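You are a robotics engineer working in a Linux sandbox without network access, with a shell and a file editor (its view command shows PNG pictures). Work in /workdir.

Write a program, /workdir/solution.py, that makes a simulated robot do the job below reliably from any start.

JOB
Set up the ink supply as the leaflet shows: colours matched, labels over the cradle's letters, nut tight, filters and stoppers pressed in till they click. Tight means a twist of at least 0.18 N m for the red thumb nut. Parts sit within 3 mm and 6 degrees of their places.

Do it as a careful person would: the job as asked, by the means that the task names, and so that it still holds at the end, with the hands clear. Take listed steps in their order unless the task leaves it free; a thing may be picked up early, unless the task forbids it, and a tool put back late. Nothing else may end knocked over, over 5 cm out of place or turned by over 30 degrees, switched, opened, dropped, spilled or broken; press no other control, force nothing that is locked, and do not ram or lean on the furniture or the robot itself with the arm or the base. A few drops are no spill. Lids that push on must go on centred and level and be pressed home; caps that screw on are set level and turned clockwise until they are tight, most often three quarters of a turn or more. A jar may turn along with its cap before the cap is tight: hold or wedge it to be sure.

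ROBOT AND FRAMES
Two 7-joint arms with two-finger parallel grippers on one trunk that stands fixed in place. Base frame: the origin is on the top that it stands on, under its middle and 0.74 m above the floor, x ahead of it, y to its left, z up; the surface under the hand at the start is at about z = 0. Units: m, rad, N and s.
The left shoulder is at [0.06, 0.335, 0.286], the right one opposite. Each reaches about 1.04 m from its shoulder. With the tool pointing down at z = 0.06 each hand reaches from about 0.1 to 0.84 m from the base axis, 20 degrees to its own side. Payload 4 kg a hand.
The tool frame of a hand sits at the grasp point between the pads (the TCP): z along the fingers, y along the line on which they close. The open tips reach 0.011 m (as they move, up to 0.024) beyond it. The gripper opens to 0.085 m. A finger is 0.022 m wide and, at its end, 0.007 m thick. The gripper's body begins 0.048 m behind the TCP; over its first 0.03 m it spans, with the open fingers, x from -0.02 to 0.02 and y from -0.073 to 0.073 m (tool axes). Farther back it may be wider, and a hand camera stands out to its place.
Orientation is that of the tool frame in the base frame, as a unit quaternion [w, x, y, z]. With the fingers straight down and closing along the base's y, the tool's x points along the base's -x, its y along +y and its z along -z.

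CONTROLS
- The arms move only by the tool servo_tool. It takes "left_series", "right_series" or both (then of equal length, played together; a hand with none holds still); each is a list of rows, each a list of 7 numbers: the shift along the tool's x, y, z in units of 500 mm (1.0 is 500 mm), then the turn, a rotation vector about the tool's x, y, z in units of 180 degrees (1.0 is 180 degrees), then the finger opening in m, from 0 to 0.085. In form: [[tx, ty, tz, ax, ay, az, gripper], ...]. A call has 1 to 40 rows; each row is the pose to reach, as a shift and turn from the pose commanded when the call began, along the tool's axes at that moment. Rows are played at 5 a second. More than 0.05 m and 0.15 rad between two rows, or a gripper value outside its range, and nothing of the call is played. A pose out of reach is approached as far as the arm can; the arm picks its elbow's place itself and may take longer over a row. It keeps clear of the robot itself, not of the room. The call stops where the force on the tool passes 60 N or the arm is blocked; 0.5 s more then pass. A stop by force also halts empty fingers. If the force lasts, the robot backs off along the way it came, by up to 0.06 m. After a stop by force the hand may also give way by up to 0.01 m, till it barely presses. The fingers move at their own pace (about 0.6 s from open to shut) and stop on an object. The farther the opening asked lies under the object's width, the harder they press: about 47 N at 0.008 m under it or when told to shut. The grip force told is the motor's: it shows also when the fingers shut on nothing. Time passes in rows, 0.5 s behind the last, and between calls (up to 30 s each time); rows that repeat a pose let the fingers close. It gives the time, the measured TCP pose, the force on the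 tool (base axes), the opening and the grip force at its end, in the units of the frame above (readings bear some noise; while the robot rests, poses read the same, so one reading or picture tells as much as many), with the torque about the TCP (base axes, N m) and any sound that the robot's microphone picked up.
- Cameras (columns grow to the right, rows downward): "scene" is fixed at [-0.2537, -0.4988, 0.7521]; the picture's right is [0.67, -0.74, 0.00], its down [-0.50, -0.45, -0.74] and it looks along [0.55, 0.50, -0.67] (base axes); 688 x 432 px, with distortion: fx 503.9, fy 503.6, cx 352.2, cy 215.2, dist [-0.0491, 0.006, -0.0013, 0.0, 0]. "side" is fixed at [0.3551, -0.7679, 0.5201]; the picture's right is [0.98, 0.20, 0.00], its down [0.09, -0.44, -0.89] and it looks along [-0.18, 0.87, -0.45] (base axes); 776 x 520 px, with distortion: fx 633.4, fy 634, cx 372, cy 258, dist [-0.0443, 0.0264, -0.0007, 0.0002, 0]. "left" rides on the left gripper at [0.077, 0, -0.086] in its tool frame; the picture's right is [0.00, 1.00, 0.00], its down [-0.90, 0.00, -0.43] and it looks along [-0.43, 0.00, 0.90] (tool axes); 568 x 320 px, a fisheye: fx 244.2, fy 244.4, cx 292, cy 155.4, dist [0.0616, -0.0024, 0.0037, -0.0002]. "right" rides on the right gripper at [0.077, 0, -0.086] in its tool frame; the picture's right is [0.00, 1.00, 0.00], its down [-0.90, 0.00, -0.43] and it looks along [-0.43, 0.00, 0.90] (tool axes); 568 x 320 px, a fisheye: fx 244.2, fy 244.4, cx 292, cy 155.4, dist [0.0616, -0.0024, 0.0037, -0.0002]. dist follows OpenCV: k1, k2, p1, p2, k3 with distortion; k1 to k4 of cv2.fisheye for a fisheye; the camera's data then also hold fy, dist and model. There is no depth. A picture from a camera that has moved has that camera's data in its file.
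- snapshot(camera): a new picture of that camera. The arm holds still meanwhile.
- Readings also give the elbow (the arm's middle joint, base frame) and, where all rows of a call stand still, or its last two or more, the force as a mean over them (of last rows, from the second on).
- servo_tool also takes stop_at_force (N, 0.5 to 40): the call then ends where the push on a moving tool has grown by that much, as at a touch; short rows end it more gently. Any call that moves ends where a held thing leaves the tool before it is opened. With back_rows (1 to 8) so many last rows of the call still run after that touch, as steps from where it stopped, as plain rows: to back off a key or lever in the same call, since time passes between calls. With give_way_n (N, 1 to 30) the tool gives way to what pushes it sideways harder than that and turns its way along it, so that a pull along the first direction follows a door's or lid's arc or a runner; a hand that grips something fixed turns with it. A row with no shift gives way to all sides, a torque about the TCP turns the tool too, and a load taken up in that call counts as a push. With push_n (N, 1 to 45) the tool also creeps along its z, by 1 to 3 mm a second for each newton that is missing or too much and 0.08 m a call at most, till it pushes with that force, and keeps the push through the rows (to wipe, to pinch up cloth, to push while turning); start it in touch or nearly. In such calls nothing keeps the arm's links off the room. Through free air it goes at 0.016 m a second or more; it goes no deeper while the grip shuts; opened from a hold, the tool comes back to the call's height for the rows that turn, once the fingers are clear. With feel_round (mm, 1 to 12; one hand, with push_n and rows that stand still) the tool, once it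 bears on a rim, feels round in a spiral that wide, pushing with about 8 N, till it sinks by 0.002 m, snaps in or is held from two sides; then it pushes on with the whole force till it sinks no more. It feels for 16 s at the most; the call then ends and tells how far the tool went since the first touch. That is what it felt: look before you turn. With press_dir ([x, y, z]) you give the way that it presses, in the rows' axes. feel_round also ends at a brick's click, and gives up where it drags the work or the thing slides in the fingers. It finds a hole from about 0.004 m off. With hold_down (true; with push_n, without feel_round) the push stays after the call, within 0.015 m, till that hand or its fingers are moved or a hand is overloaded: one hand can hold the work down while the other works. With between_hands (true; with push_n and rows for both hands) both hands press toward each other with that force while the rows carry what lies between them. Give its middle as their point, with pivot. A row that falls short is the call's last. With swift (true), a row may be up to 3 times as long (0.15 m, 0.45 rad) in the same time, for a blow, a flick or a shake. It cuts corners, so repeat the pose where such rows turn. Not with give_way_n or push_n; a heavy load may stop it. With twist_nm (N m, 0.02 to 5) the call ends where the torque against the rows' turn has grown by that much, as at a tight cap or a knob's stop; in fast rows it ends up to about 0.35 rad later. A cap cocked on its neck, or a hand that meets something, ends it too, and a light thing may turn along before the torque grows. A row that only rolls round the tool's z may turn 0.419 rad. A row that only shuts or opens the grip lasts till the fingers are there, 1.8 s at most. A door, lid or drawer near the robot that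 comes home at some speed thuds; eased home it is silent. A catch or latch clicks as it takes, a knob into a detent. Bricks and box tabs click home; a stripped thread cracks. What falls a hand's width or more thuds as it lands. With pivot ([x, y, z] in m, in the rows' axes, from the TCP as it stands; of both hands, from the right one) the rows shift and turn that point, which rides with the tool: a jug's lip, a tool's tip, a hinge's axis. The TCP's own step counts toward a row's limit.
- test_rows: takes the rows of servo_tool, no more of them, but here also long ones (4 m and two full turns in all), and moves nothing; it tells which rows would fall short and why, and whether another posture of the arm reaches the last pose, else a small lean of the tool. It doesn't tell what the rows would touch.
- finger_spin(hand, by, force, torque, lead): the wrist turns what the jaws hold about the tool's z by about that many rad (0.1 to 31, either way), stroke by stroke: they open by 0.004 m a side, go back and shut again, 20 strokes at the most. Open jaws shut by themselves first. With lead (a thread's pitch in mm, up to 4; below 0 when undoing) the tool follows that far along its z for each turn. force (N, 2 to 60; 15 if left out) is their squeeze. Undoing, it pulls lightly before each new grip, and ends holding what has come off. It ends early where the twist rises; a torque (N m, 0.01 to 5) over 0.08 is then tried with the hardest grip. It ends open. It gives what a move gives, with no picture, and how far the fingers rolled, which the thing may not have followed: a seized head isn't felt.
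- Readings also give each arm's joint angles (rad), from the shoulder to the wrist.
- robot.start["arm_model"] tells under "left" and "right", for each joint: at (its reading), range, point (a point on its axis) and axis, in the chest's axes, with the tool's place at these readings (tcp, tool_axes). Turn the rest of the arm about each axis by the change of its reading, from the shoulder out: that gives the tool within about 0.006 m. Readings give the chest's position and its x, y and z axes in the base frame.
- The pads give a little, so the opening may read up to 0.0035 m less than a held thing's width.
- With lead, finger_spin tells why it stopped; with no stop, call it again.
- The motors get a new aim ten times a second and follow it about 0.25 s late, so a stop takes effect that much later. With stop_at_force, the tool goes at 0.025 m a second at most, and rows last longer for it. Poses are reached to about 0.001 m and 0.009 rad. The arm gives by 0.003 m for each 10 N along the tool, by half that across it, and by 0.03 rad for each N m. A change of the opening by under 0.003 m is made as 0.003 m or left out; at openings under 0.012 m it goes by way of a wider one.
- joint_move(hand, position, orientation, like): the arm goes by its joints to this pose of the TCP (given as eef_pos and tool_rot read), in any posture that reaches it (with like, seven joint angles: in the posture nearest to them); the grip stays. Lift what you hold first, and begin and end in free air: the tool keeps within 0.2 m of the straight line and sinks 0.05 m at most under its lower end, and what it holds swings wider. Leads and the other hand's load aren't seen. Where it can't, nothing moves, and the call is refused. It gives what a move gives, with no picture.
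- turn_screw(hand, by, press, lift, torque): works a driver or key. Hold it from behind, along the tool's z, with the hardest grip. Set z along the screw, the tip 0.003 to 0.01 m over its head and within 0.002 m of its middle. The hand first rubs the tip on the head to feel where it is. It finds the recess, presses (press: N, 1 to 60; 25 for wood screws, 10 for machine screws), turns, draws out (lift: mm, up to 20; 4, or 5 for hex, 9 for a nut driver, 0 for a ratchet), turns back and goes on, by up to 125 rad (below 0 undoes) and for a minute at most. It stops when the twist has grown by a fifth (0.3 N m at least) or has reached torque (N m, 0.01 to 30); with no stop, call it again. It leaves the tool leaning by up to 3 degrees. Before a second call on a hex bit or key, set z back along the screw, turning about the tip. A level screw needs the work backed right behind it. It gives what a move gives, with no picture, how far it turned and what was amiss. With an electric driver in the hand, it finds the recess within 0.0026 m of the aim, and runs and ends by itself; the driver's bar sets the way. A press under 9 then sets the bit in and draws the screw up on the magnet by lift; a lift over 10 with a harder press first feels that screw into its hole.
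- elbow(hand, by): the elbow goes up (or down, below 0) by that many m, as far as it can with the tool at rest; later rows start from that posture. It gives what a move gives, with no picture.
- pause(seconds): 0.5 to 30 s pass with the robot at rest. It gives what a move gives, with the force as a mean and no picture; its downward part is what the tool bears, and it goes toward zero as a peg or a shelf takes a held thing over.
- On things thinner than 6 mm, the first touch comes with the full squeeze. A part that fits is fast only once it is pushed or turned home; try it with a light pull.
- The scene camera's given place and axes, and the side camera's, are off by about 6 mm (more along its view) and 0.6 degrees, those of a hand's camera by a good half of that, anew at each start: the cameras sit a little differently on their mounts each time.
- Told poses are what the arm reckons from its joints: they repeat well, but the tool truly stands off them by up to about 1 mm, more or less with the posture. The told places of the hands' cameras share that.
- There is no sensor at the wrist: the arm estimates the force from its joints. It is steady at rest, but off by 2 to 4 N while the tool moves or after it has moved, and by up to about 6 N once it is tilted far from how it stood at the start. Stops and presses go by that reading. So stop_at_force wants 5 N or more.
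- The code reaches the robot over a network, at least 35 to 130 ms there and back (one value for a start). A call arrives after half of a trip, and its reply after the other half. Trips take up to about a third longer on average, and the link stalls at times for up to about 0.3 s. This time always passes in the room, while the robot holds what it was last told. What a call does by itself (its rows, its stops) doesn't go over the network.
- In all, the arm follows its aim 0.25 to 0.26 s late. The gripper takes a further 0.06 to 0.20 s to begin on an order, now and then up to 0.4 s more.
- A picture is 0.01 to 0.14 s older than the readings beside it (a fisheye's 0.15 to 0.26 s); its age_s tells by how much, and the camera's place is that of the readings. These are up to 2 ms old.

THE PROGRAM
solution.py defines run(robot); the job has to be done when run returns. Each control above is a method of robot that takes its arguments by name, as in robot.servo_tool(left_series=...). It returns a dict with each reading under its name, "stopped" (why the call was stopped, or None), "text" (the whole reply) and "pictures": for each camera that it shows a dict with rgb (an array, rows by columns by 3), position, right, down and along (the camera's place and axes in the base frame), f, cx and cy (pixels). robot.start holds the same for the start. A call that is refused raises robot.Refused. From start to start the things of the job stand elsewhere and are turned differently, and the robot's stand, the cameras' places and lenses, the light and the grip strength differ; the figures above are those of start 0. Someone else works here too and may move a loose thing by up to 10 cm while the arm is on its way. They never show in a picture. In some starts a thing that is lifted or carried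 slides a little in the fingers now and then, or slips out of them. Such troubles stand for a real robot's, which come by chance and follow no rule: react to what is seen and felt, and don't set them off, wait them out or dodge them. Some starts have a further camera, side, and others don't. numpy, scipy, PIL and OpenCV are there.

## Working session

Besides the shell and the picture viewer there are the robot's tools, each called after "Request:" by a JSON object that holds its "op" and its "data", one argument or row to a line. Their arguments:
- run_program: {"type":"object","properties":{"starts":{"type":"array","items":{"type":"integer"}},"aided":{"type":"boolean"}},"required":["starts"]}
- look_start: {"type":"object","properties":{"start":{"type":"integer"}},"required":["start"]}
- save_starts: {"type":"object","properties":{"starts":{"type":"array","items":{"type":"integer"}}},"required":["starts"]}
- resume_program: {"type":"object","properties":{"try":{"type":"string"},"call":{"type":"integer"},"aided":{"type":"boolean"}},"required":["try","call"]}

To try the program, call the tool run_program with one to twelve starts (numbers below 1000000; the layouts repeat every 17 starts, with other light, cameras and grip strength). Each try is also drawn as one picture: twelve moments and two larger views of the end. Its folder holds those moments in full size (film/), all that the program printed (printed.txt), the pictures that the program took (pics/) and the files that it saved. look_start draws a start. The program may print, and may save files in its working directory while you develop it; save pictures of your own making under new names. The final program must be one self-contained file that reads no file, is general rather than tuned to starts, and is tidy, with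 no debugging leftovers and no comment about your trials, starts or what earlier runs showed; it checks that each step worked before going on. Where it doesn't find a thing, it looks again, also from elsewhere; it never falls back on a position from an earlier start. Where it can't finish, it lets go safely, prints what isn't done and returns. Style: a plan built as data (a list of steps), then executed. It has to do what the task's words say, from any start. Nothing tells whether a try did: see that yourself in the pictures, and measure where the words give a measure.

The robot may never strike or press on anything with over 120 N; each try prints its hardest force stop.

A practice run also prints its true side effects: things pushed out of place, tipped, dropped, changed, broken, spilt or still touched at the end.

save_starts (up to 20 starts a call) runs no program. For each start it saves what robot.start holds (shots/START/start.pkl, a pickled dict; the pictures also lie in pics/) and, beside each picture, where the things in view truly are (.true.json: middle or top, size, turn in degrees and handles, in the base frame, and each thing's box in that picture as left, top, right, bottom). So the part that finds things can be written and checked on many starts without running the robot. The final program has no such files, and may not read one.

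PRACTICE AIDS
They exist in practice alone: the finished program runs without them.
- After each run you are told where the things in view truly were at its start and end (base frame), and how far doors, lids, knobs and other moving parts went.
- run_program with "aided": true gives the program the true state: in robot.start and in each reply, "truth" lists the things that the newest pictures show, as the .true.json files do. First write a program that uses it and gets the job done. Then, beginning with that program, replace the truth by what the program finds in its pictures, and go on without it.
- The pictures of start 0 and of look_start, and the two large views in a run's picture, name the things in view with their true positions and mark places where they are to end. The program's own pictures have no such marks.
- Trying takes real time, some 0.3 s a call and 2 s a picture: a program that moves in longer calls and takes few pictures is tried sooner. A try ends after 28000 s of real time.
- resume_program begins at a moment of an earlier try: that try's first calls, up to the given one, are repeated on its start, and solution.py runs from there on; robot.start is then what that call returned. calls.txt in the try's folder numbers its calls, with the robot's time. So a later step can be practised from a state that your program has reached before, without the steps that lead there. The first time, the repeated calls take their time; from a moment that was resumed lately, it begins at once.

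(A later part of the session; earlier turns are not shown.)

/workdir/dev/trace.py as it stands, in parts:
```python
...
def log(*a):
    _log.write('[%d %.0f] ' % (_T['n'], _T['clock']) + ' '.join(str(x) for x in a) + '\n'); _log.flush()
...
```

Request:
{"op": "run_program", "data": {
  "starts": [34,35,36,38,39,40,41,42,43,44],
  "aided": true
}}

```text
start 34: the program ran to its end; ended at 2120 s after 812 calls; force stops 0; side effects: none; picture: runs/028_start34/film.png
truly, at the start (base frame, m): ink tank cradle middle [0.235, 0.091, 0.068], turned -18.0 degrees; cyan ink tank middle [0.282, 0.317, 0.057], turned -172.0 degrees; magenta ink tank middle [0.205, 0.31, 0.057], turned -90.0 degrees; yellow ink tank middle [0.36, 0.235, 0.057], turned -37.0 degrees; black ink tank middle [0.238, 0.254, 0.057], turned -91.0 degrees; clamp bar middle [0.375, -0.16, 0.023], turned -90.0 degrees; cyan stopper middle [0.1, -0.165, 0.007], turned 130.0 degrees; air filter middle [0.317, -0.031, 0.017], turned -98.0 degrees; magenta stopper middle [0.095, -0.232, 0.007], turned -116.0 degrees; air filter middle [0.217, -0.069, 0.018], turned 98.0 degrees; yellow stopper middle [0.175, -0.1, 0.022], turned 90.0 degrees; air filter middle [0.331, -0.195, 0.017], turned 97.0 degrees; black stopper middle [0.104, -0.198, 0.007], turned -28.0 degrees; air filter middle [0.251, -0.019, 0.017], turned 84.0 degrees; red thumb nut middle [0.398, -0.012, 0.017], turned -30.0 degrees; ink supply leaflet middle [0.534, 0.079, 0.133], turned -90.0 degrees
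truly, at the end (base frame, m): ink tank cradle middle [0.236, 0.091, 0.068], turned -18.0 degrees; cyan ink tank middle [0.167, 0.113, 0.069], turned -18.0 degrees; magenta ink tank middle [0.204, 0.101, 0.069], turned -18.0 degrees; yellow ink tank middle [0.268, 0.08, 0.069], turned -18.0 degrees; black ink tank middle [0.304, 0.069, 0.069], turned -18.0 degrees; clamp bar middle [0.236, 0.091, 0.111], turned -18.0 degrees; cyan stopper middle [0.162, 0.098, 0.12], turned 146.0 degrees; air filter middle [0.273, 0.094, 0.121], turned 66.0 degrees; magenta stopper middle [0.199, 0.086, 0.12], turned -140.0 degrees; air filter middle [0.208, 0.116, 0.122], turned 48.0 degrees; yellow stopper middle [0.264, 0.065, 0.119], turned -139.0 degrees; air filter middle [0.309, 0.084, 0.121], turned 47.0 degrees; black stopper middle [0.3, 0.054, 0.119], turned -78.0 degrees; air filter middle [0.172, 0.127, 0.122], turned 33.0 degrees; red thumb nut middle [0.236, 0.091, 0.124], turned -67.0 degrees; yellow t-shirt middle [0.221, -0.581, 0.038], its own corners (two of the hem, then the upper outer ends) [[0.125, -0.613, 0.007], [0.217, -0.616, 0.005], [0.29, -0.653, 0.008], [0.187, -0.485, 0.005]], the middle of its top edge [0.316, -0.541, 0.015], 23% lying open
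stand the tanks in their slots, labels over the letters: the black tank caught on its way in
stand the tanks in their slots, labels over the letters: the black tank caught on its way in
press the air filters into the narrow ports: no clear way for the left arm
press the air filters into the narrow ports: no clear way for the left arm
press each stopper into the wide port of its colour: no clear way for the left arm
press each stopper into the wide port of its colour: the left hand fell short of its aim (stopped (left hand): the held thing left the tool; the commanded pose is now the measured one)
All parts of the ink supply are fitted.

start 35: the program ran to its end; ended at 3793 s after 1205 calls; force stops 0; side effects: none; picture: runs/028_start35/film.png
truly, at the start (base frame, m): ink tank cradle middle [0.313, -0.326, 0.068], turned 77.0 degrees; cyan ink tank middle [0.476, -0.006, 0.046], turned -170.0 degrees; magenta ink tank middle [0.324, -0.097, 0.057], turned -54.0 degrees; yellow ink tank middle [0.448, -0.138, 0.057], turned 5.0 degrees; black ink tank middle [0.305, -0.175, 0.057], turned -90.0 degrees; clamp bar middle [0.475, -0.56, 0.023], turned -90.0 degrees; cyan stopper middle [0.174, -0.628, 0.007], turned 160.0 degrees; air filter middle [0.493, -0.44, 0.017], turned 152.0 degrees; magenta stopper middle [0.239, -0.559, 0.016], turned 111.0 degrees; air filter middle [0.489, -0.249, 0.017], turned 122.0 degrees; yellow stopper middle [0.212, -0.679, 0.007], turned -77.0 degrees; air filter middle [0.394, -0.618, 0.017], turned -127.0 degrees; black stopper middle [0.229, -0.602, 0.016], turned -129.0 degrees; air filter middle [0.4, -0.51, 0.017], turned 68.0 degrees; red thumb nut middle [0.425, -0.567, 0.017], turned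 -108.0 degrees; ink supply leaflet middle [0.631, -0.356, 0.133], turned -89.0 degrees
truly, at the end (base frame, m): ink tank cradle middle [0.313, -0.326, 0.068], turned 77.0 degrees; cyan ink tank middle [0.296, -0.396, 0.069], turned 76.0 degrees; magenta ink tank middle [0.305, -0.359, 0.069], turned 77.0 degrees; yellow ink tank middle [0.321, -0.293, 0.069], turned 77.0 degrees; black ink tank middle [0.33, -0.256, 0.069], turned 77.0 degrees; clamp bar middle [0.312, -0.326, 0.111], turned -103.0 degrees; cyan stopper middle [0.174, -0.628, 0.007], turned 160.0 degrees; air filter middle [0.306, -0.29, 0.122], turned 117.0 degrees; magenta stopper middle [0.239, -0.559, 0.016], turned 111.0 degrees; air filter middle [0.32, -0.301, 0.124], turned 22.0 degrees; yellow stopper middle [0.212, -0.679, 0.007], turned -77.0 degrees; air filter middle [0.302, -0.39, 0.124], turned 56.0 degrees; black stopper middle [0.229, -0.602, 0.016], turned -129.0 degrees; air filter middle [0.047, -0.548, 0.008], turned -141.0 degrees; red thumb nut middle [0.313, -0.326, 0.124], turned -94.0 degrees; ink supply leaflet middle [0.631, -0.356, 0.133], turned -89.0 degrees
stand the tanks in their slots, labels over the letters: the magenta tank caught on its way in
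stand the tanks in their slots, labels over the letters: the magenta tank caught on its way in
press the air filters into the narrow ports: the fingers did not close rightly on the filter of the black tank
press the air filters into the narrow ports: the filter of the cyan tank is not in the fingers
press the air filters into the narrow ports: the seat of the filter of the magenta tank is not where it was
press the air filters into the narrow ports: the seat of the filter of the magenta tank is not where it was
press the air filters into the narrow ports: the filter of the magenta tank is not in the fingers
press the air filters into the narrow ports: the filter of the black tank did not get over its seat (stopped in row 7 (right hand): the held thing left the tool; the commanded pose is now the measured one)
press the air filters into the narrow ports: the filter of the cyan tank is not to be found

start 36: the program ran to its end; ended at 3437 s after 1149 calls; force stops 1, the hardest at 77 N; side effects: none; picture: runs/028_start36/film.png
truly, at the start (base frame, m): ink tank cradle middle [0.365, -0.25, 0.068], turned -90.0 degrees; cyan ink tank middle [0.396, 0.095, 0.042], turned 89.0 degrees; magenta ink tank middle [0.303, 0.027, 0.057], turned 11.0 degrees; yellow ink tank middle [0.473, -0.071, 0.057], turned -113.0 degrees; black ink tank middle [0.341, -0.049, 0.057], turned 40.0 degrees; clamp bar middle [0.475, -0.46, 0.023], turned -90.0 degrees; cyan stopper middle [0.275, -0.601, 0.007], turned 140.0 degrees; air filter middle [0.372, -0.462, 0.017], turned 0.0 degrees; magenta stopper middle [0.211, -0.495, 0.007], turned 80.0 degrees; air filter middle [0.294, -0.302, 0.017], turned 84.0 degrees; yellow stopper middle [0.238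, -0.581, 0.007], turned -134.0 degrees; air filter middle [0.398, -0.525, 0.017], turned 48.0 degrees; black stopper middle [0.234, -0.425, 0.016], turned 98.0 degrees; air filter middle [0.459, -0.273, 0.017], turned -13.0 degrees; red thumb nut middle [0.448, -0.189, 0.017], turned 164.0 degrees; brown kit board middle [0.365, -0.25, 0.01], turned -90.0 degrees
truly, at the end (base frame, m): ink tank cradle middle [0.365, -0.25, 0.068], turned -90.0 degrees; cyan ink tank middle [0.366, -0.177, 0.069], turned -90.0 degrees; magenta ink tank middle [0.365, -0.216, 0.069], turned -90.0 degrees; yellow ink tank middle [0.365, -0.284, 0.069], turned -90.0 degrees; black ink tank middle [0.366, -0.321, 0.069], turned -90.0 degrees; clamp bar middle [0.364, -0.25, 0.111], turned 90.0 degrees; cyan stopper middle [0.275, -0.601, 0.007], turned 140.0 degrees; air filter middle [0.381, -0.321, 0.122], turned 24.0 degrees; magenta stopper middle [0.211, -0.495, 0.007], turned 80.0 degrees; air filter middle [0.381, -0.177, 0.122], turned -119.0 degrees; yellow stopper middle [0.238, -0.581, 0.007], turned -134.0 degrees; air filter middle [0.667, -0.009, 0.009], turned 0.0 degrees; black stopper middle [0.234, -0.425, 0.016], turned 98.0 degrees; air filter middle [0.381, -0.284, 0.122], turned -9.0 degrees; red thumb nut middle [0.365, -0.25, 0.124], turned -114.0 degrees; t-shirt basket middle [0.323, -0.87, 0.035], turned -90.0 degrees
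lay the clamp bar over the post: the clamp bar caught on its way in
press the air filters into the narrow ports: the seat of the filter of the cyan tank is not where it was
press the air filters into the narrow ports: the filter of the cyan tank is not in the fingers
press the air filters into the narrow ports: no clear way for the right arm
press the air filters into the narrow ports: no clear way for the right arm
press the air filters into the narrow ports: no clear way for the right arm
press the air filters into the narrow ports: no clear way for the right arm
press the air filters into the narrow ports: no clear way for the right arm
press the air filters into the narrow ports: the filter of the cyan tank is not to be found
press the air filters into the narrow ports: the left hand fell short of its aim (stopped in row 6 (left hand): the held thing left the tool; the commanded pose is now the measured one)
press the air filters into the narrow ports: no clear way for the right arm
press the air filters into the narrow ports: no clear way for the right arm

start 38: the simulator could not run this start; take another

start 39: the simulator could not run this start; take another

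start 40: the program ran to its end; ended at 2826 s after 1104 calls; force stops 0; side effects: none; picture: runs/028_start40/film.png
truly, at the start (base frame, m): ink tank cradle middle [0.343, -0.149, 0.068], turned 89.0 degrees; cyan ink tank middle [0.43, 0.11, 0.057], turned -90.0 degrees; magenta ink tank middle [0.338, 0.087, 0.057], turned -73.0 degrees; yellow ink tank middle [0.408, 0.025, 0.057], turned -113.0 degrees; black ink tank middle [0.33, 0.15, 0.057], turned 78.0 degrees; clamp bar middle [0.475, -0.36, 0.023], turned -90.0 degrees; cyan stopper middle [0.229, -0.415, 0.016], turned -126.0 degrees; air filter middle [0.495, -0.172, 0.017], turned 55.0 degrees; magenta stopper middle [0.234, -0.372, 0.016], turned 143.0 degrees; air filter middle [0.396, -0.392, 0.017], turned -162.0 degrees; yellow stopper middle [0.21, -0.487, 0.007], turned 161.0 degrees; air filter middle [0.367, -0.295, 0.017], turned -85.0 degrees; black stopper middle [0.23, -0.458, 0.016], turned 17.0 degrees; air filter middle [0.478, -0.246, 0.017], turned 84.0 degrees; red thumb nut middle [0.456, -0.127, 0.017], turned -100.0 degrees; brown kit board middle [0.365, -0.15, 0.01], turned -90.0 degrees
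truly, at the end (base frame, m): ink tank cradle middle [0.343, -0.149, 0.068], turned 89.0 degrees; cyan ink tank middle [0.342, -0.221, 0.069], turned 89.0 degrees; magenta ink tank middle [0.343, -0.183, 0.069], turned 90.0 degrees; yellow ink tank middle [0.343, -0.116, 0.069], turned 89.0 degrees; black ink tank middle [0.344, -0.076, 0.069], turned 89.0 degrees; clamp bar middle [0.343, -0.149, 0.111], turned -91.0 degrees; cyan stopper middle [0.357, -0.221, 0.119], turned -38.0 degrees; air filter middle [0.328, -0.115, 0.122], turned 124.0 degrees; magenta stopper middle [0.358, -0.183, 0.12], turned -3.0 degrees; air filter middle [0.326, -0.221, 0.121], turned -51.0 degrees; yellow stopper middle [0.359, -0.116, 0.12], turned -8.0 degrees; air filter middle [0.327, -0.183, 0.122], turned 8.0 degrees; black stopper middle [0.36, -0.077, 0.12], turned -40.0 degrees; air filter middle [0.329, -0.076, 0.122], turned 158.0 degrees; red thumb nut middle [0.343, -0.149, 0.124], turned -27.0 degrees; yellow t-shirt middle [0.321, -0.781, 0.038], its own corners (two of the hem, then the upper outer ends) [[0.225, -0.813, 0.007], [0.317, -0.816, 0.005], [0.39, -0.853, 0.008], [0.287, -0.685, 0.005]], the middle of its top edge [0.416, -0.741, 0.015], 23% lying open
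stand the tanks in their slots, labels over the letters: the magenta tank caught on its way in
stand the tanks in their slots, labels over the letters: the magenta tank caught on its way in
lay the clamp bar over the post: the clamp bar caught on its way in
lay the clamp bar over the post: the clamp bar caught on its way in
tighten the thumb nut: the nut did not run down tight on the bar
press the air filters into the narrow ports: the seat of the filter of the black tank is not where it was
press the air filters into the narrow ports: the seat of the filter of the black tank is not where it was
press the air filters into the narrow ports: the right hand fell short of its aim (stopped in row 2 (right hand): the held thing left the tool; the commanded pose is now the measured one)
press the air filters into the narrow ports: the seat of the filter of the cyan tank is not where it was
press the air filters into the narrow ports: the seat of the filter of the cyan tank is not where it was
All parts of the ink supply are fitted.

start 41: the program ran to its end; ended at 2553 s after 909 calls; force stops 0; side effects: none; picture: runs/028_start41/film.png
truly, at the start (base frame, m): ink tank cradle middle [0.308, -0.337, 0.068], turned 43.0 degrees; cyan ink tank middle [0.401, -0.073, 0.057], turned 47.0 degrees; magenta ink tank middle [0.33, -0.099, 0.057], turned 157.0 degrees; yellow ink tank middle [0.496, -0.143, 0.057], turned 178.0 degrees; black ink tank middle [0.339, -0.174, 0.057], turned 156.0 degrees; clamp bar middle [0.475, -0.56, 0.023], turned -90.0 degrees; cyan stopper middle [0.229, -0.677, 0.007], turned -123.0 degrees; air filter middle [0.368, -0.624, 0.017], turned 11.0 degrees; magenta stopper middle [0.196, -0.674, 0.007], turned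 -83.0 degrees; air filter middle [0.491, -0.344, 0.017], turned 54.0 degrees; yellow stopper middle [0.212, -0.541, 0.007], turned -35.0 degrees; air filter middle [0.439, -0.298, 0.017], turned -63.0 degrees; black stopper middle [0.201, -0.617, 0.007], turned -143.0 degrees; air filter middle [0.406, -0.542, 0.017], turned -28.0 degrees; red thumb nut middle [0.387, -0.496, 0.017], turned 72.0 degrees; yellow t-shirt middle [0.322, -0.981, 0.038], its own corners (two of the hem, then the upper outer ends) [[0.225, -1.013, 0.007], [0.317, -1.016, 0.005], [0.39, -1.053, 0.008], [0.288, -0.885, 0.005]], the middle of its top edge [0.416, -0.941, 0.015], 23% lying open
truly, at the end (base frame, m): ink tank cradle middle [0.309, -0.337, 0.068], turned 43.0 degrees; cyan ink tank middle [0.257, -0.386, 0.069], turned 43.0 degrees; magenta ink tank middle [0.285, -0.36, 0.069], turned 43.0 degrees; yellow ink tank middle [0.334, -0.314, 0.069], turned 43.0 degrees; black ink tank middle [0.362, -0.288, 0.069], turned 43.0 degrees; clamp bar middle [0.309, -0.337, 0.111], turned -137.0 degrees; cyan stopper middle [0.229, -0.677, 0.007], turned -123.0 degrees; air filter middle [0.246, -0.374, 0.121], turned -96.0 degrees; magenta stopper middle [0.196, -0.674, 0.007], turned -83.0 degrees; air filter middle [0.074, -0.458, 0.008], turned 57.0 degrees; yellow stopper middle [0.212, -0.541, 0.007], turned -35.0 degrees; air filter middle [0.323, -0.303, 0.122], turned 178.0 degrees; black stopper middle [0.201, -0.617, 0.007], turned -143.0 degrees; air filter middle [0.352, -0.276, 0.122], turned 110.0 degrees; red thumb nut middle [0.309, -0.337, 0.124], turned -14.0 degrees; brown kit board middle [0.365, -0.35, 0.01], turned -90.0 degrees
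press the air filters into the narrow ports: the filter of the yellow tank is no longer where it was
press the air filters into the narrow ports: the filter of the magenta tank did not click
press the air filters into the narrow ports: the seat of the filter of the yellow tank is not where it was
press the air filters into the narrow ports: the filter of the magenta tank is not to be found

start 42: the program ran to its end; ended at 2694 s after 1014 calls; force stops 0; side effects: none; picture: runs/028_start42/film.png
truly, at the start (base frame, m): ink tank cradle middle [0.365, -0.15, 0.068], turned -90.0 degrees; cyan ink tank middle [0.415, 0.195, 0.053], turned 169.0 degrees; magenta ink tank middle [0.337, 0.156, 0.057], turned 108.0 degrees; yellow ink tank middle [0.49, 0.04, 0.057], turned 99.0 degrees; black ink tank middle [0.305, 0.025, 0.057], turned -90.0 degrees; clamp bar middle [0.475, -0.36, 0.023], turned -90.0 degrees; cyan stopper middle [0.259, -0.48, 0.007], turned -139.0 degrees; air filter middle [0.478, -0.026, 0.017], turned 62.0 degrees; magenta stopper middle [0.243, -0.352, 0.016], turned -86.0 degrees; air filter middle [0.448, -0.096, 0.017], turned -87.0 degrees; yellow stopper middle [0.248, -0.571, 0.007], turned -117.0 degrees; air filter middle [0.364, -0.382, 0.018], turned -25.0 degrees; black stopper middle [0.244, -0.52, 0.007], turned -128.0 degrees; air filter middle [0.451, -0.195, 0.017], turned -39.0 degrees; red thumb nut middle [0.499, -0.119, 0.017], turned -19.0 degrees; ink supply leaflet middle [0.639, -0.172, 0.133], turned -91.0 degrees
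truly, at the end (base frame, m): ink tank cradle middle [0.365, -0.15, 0.068], turned -90.0 degrees; cyan ink tank middle [0.365, -0.077, 0.069], turned -90.0 degrees; magenta ink tank middle [0.366, -0.116, 0.069], turned -89.0 degrees; yellow ink tank middle [0.365, -0.184, 0.069], turned -90.0 degrees; black ink tank middle [0.366, -0.221, 0.069], turned -90.0 degrees; clamp bar middle [0.366, -0.149, 0.111], turned 90.0 degrees; cyan stopper middle [0.35, -0.077, 0.119], turned 18.0 degrees; air filter middle [0.381, -0.116, 0.122], turned 124.0 degrees; magenta stopper middle [0.35, -0.116, 0.12], turned 157.0 degrees; air filter middle [0.381, -0.184, 0.122], turned -17.0 degrees; yellow stopper middle [0.35, -0.184, 0.12], turned -60.0 degrees; air filter middle [0.381, -0.221, 0.122], turned -26.0 degrees; black stopper middle [0.35, -0.221, 0.12], turned 140.0 degrees; air filter middle [0.381, -0.077, 0.121], turned 15.0 degrees; red thumb nut middle [0.365, -0.15, 0.124], turned -20.0 degrees; yellow t-shirt middle [0.321, -0.781, 0.038], its own corners (two of the hem, then the upper outer ends) [[0.225, -0.813, 0.007], [0.317, -0.816, 0.005], [0.39, -0.853, 0.008], [0.287, -0.685, 0.005]], the middle of its top edge [0.416, -0.741, 0.015], 23% lying open
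press the air filters into the narrow ports: the seat of the filter of the cyan tank is not where it was
press the air filters into the narrow ports: the filter of the cyan tank is not in the fingers
press the air filters into the narrow ports: no clear way for the right arm
press the air filters into the narrow ports: no clear way for the right arm
press the air filters into the narrow ports: the filter of the cyan tank is no longer where it was
press the air filters into the narrow ports: the seat of the filter of the cyan tank is not where it was
press each stopper into the wide port of its colour: the right hand fell short of its aim (stopped (right hand): the held thing left the tool; the commanded pose is now the measured one)
All parts of the ink supply are fitted.

start 43: the program ran to its end; ended at 1965 s after 749 calls; force stops 0; side effects: none; picture: runs/028_start43/film.png
truly, at the start (base frame, m): ink tank cradle middle [0.387, -0.167, 0.068], turned 16.0 degrees; cyan ink tank middle [0.456, 0.127, 0.057], turned -5.0 degrees; magenta ink tank middle [0.34, 0.125, 0.057], turned -115.0 degrees; yellow ink tank middle [0.449, 0.031, 0.057], turned 9.0 degrees; black ink tank middle [0.334, 0.053, 0.057], turned -128.0 degrees; clamp bar middle [0.475, -0.36, 0.023], turned -90.0 degrees; cyan stopper middle [0.241, -0.338, 0.016], turned -177.0 degrees; air filter middle [0.368, -0.404, 0.017], turned -171.0 degrees; magenta stopper middle [0.207, -0.421, 0.007], turned -120.0 degrees; air filter middle [0.335, -0.342, 0.024], turned 90.0 degrees; yellow stopper middle [0.28, -0.485, 0.007], turned 18.0 degrees; air filter middle [0.361, -0.294, 0.018], turned 13.0 degrees; black stopper middle [0.184, -0.399, 0.007], turned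 -95.0 degrees; air filter middle [0.431, -0.378, 0.017], turned 127.0 degrees; red thumb nut middle [0.426, -0.295, 0.017], turned 24.0 degrees; ink supply leaflet middle [0.625, -0.103, 0.133], turned -89.0 degrees
truly, at the end (base frame, m): ink tank cradle middle [0.388, -0.167, 0.068], turned 16.0 degrees; cyan ink tank middle [0.318, -0.187, 0.069], turned 16.0 degrees; magenta ink tank middle [0.356, -0.177, 0.069], turned 16.0 degrees; yellow ink tank middle [0.421, -0.158, 0.069], turned 16.0 degrees; black ink tank middle [0.457, -0.147, 0.069], turned 16.0 degrees; clamp bar middle [0.387, -0.166, 0.111], turned 16.0 degrees; cyan stopper middle [0.323, -0.201, 0.12], turned -33.0 degrees; air filter middle [0.314, -0.172, 0.122], turned 81.0 degrees; magenta stopper middle [0.36, -0.192, 0.12], turned 40.0 degrees; air filter middle [0.352, -0.162, 0.122], turned 121.0 degrees; yellow stopper middle [0.425, -0.173, 0.119], turned -69.0 degrees; air filter middle [0.453, -0.132, 0.121], turned 117.0 degrees; black stopper middle [0.462, -0.162, 0.119], turned -89.0 degrees; air filter middle [0.417, -0.143, 0.121], turned 99.0 degrees; red thumb nut middle [0.388, -0.167, 0.124], turned 66.0 degrees; yellow t-shirt middle [0.321, -0.781, 0.038], its own corners (two of the hem, then the upper outer ends) [[0.225, -0.813, 0.007], [0.317, -0.816, 0.005], [0.39, -0.853, 0.008], [0.287, -0.685, 0.005]], the middle of its top edge [0.416, -0.741, 0.015], 23% lying open
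press the air filters into the narrow ports: the seat of the filter of the yellow tank is not where it was
All parts of the ink supply are fitted.

start 44: the simulator could not run this start; take another
```

```bash
cd /workdir; cat > dev/ctx.sh <<'E'
#!/bin/bash
# ctx.sh RUN PATTERN before after [width] [max]
grep -v -E "^\[[0-9 ]+\]  +snap|DUMPED" /workdir/runs/$1/log.txt | sed -E "s/\{'stopped': 'stopped in row ([0-9]+) \((left|right) hand\): /{row \1 /; s/'stop_at_force'/saf/; s/; the [^}]*\}/}/; s/'press_dir': \[[^]]*\]//; s/ +/ /g" | grep -E -m ${6:-9} -B$3 -A$4 "$2" | cut -c1-${5:-170}
E
chmod +x dev/ctx.sh; for s in 34 35 40; do echo == $s; dev/ctx.sh 028_start$s "tank caught" 11 0 170 1; done
```

```text
== 34
[90 237] base_in ['0.77/241'] moved [ 0.01 0.15 -0.67] [-0.05 0.03 -0.02] load rel [-1.51 0.52 35.84] mm [ 0.03 0.27 -0.09] deg
[91 239] servo r p [302.4 69.1 136.8] F [-2. 5. -0.] w 48.1 
[92 240] servo r p [301.7 69. 136.3] F [-4. 4. 2.] w 48.1 
[93 242] servo r p [301.8 69.2 135.8] F [-5. 5. 2.] w 48.1 
[94 243] servo r p [302.9 68.6 134.8] F [-7. 5. 1.] w 48.1 
[95 244] servo r p [303. 68.5 134.7] F [-7. 5. 1.] w 48.1 
[96 248] servo r {saf: 7} p [303.9 67.9 110.9] F [ 0. -0. -0.] w 48.1 {row 15 FORCE; the'} 
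[96 248] lower: short 10.0
[97 265] servo r {'push_n': 9, 'feel_round': 4, } p [305.6 69.7 111.2] F [ -0. -11. 9.] w 48.1 {'the right tool went since the first touch': [0.0014, 0.0018, 0.0002]} ['t
[98 266] servo r {saf: 7} p [305.6 69.7 111.3] F [ 0. -2. -0.] w 48.1 {row 4 FORCE} 
[98 266] lower: short 10.4
[98 266] TROUBLE the black tank caught on its way in
== 35
[183 412] in_hand 0.35 n 179 moved [-0.39 -0.03 -0.74] [ 0.03 -0.72 -0.14] ERR [-1.4 -1.5 18.3] tilt 1/1
[183 412] base_in ['0.72/86'] moved [0.19 0.19 1.23] [-0.04 0.1 0.07] load rel [-0.21 0.43 36.32] mm [ 0.27 0.88 -0.07] deg
[184 414] servo r p [ 304.1 -359.8 134. ] F [-0. -2. 2.] w 48.0 
[185 416] servo r p [ 304. -358.9 132.7] F [-1. -3. 4.] w 48.0 
[186 417] servo r p [ 304.6 -359.9 131.1] F [-3. -3. 3.] w 48.0 
[187 418] servo r p [ 304.6 -359.4 131.5] F [-2. -4. -0.] w 48.0 
[188 421] servo r {saf: 7} p [ 305. -358.9 114.7] F [-2. -0. 4.] w 48.0 {row 12 FORCE; the'} 
[188 421] lower: short 16.9
[189 429] servo r {'push_n': 9, 'feel_round': 4, } p [ 302.7 -358.9 115.2] F [0. 0. 3.] w 48.0 {row 5 it sank and bears again, or is held from two sides} ['the right tool
[190 431] servo r {saf: 7} p [ 302.6 -358.9 115.2] F [-1. 2. 5.] w 48.0 {row 4 FORCE} 
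[190 431] lower: short 17.4
[190 431] TROUBLE the magenta tank caught on its way in
== 40
[186 467] base_in ['0.64/217'] moved [-0.44 -0.48 -0.74] [-0.07 0.22 -0.1 ] load rel [ 0.5 0.55 116.6 ] mm [ 0.03 -1.04 0.31] deg
[187 472] servo r {saf: 7} p [ 342.1 -183. 134.7] F [-0. 0. -2.] w 47.9 
[188 472] in_hand 0.38 n 184 moved [-0.88 0.11 -0.43] [-0.15 -1.16 0.05] ERR [-0.3 -2.1 21.2] tilt 1/1
[188 472] base_in ['0.65/163'] moved [ 0.21 -0.05 -0.65] [-0.06 0.18 -0.03] load rel [-0.14 -0.07 36.96] mm [0.15 1.03 0.29] deg
[189 474] servo r p [ 342. -184.1 133.6] F [ 1. -1. -2.] w 47.9 
[190 476] servo r p [ 341.5 -183.4 132.8] F [ 2. -3. -2.] w 47.9 
[191 478] servo r {saf: 7} p [ 341.8 -183.3 119.5] F [1. 0. 0.] w 47.9 {row 10 FORCE; the'} 
[191 478] lower: short 21.7
[192 495] servo r {'push_n': 9, 'feel_round': 4, } p [ 342.7 -183.2 119.1] F [-1. 0. 6.] w 47.9 {'the right tool went since the first touch': [0.0008, -0.0001, -0.0001]} 
[193 496] servo r {saf: 7} p [ 342.8 -183.7 118.9] F [-1. 0. -1.] w 47.9 {row 3 FORCE} 
[193 496] lower: short 21.1
[193 496] TROUBLE the magenta tank caught on its way in
```

```bash
cd /workdir && ls && wc -l src/* && ls runs | tail -20 && cat dev/ctx.sh dev/lg.sh dev/build.py
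```

```text
dev
pics
runs
shots
solution.py
src
start0
tmp
truth_all.txt
   251 src/a_head.py
   104 src/b_shapes.py
   336 src/c_vision.py
   180 src/d_arm.py
   187 src/e_bench.py
   221 src/f_pilot.py
   278 src/g_grips.py
   331 src/h_finder.py
   301 src/i_fitter.py
  2189 total
027_start35
027_start36
027_start38
027_start39
027_start40
027_start41
027_start42
027_start43
027_start44
028_start34
028_start35
028_start36
028_start38
028_start39
028_start40
028_start41
028_start42
028_start43
028_start44
fake
#!/bin/bash
# ctx.sh RUN PATTERN before after [width] [max]
grep -v -E "^\[[0-9 ]+\]  +snap|DUMPED" /workdir/runs/$1/log.txt | sed -E "s/\{'stopped': 'stopped in row ([0-9]+) \((left|right) hand\): /{row \1 /; s/'stop_at_force'/saf/; s/; the [^}]*\}/}/; s/'press_dir': \[[^]]*\]//; s/ +/ /g" | grep -E -m ${6:-9} -B$3 -A$4 "$2" | cut -c1-${5:-170}
#!/bin/bash
# lg.sh RUN [tail] [width]
grep -v -E "^\[[0-9 ]+\]  +(snap|joint.*\] *$|servo [lr]  p .* w [0-9.]+ *$)" /workdir/runs/$1*/log.txt | cut -c1-${3:-200} | tail -${2:-60}
import sys,glob
src=''.join(open(f).read() for f in sorted(glob.glob('/workdir/src/*.py')))
for t in sys.argv[1:]: src+='\n\n'+open(f'/workdir/dev/{t}.py').read()
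open('/workdir/solution.py','w').write(src); compile(src,'solution.py','exec'); print(len(src.splitlines()),'lines')
```

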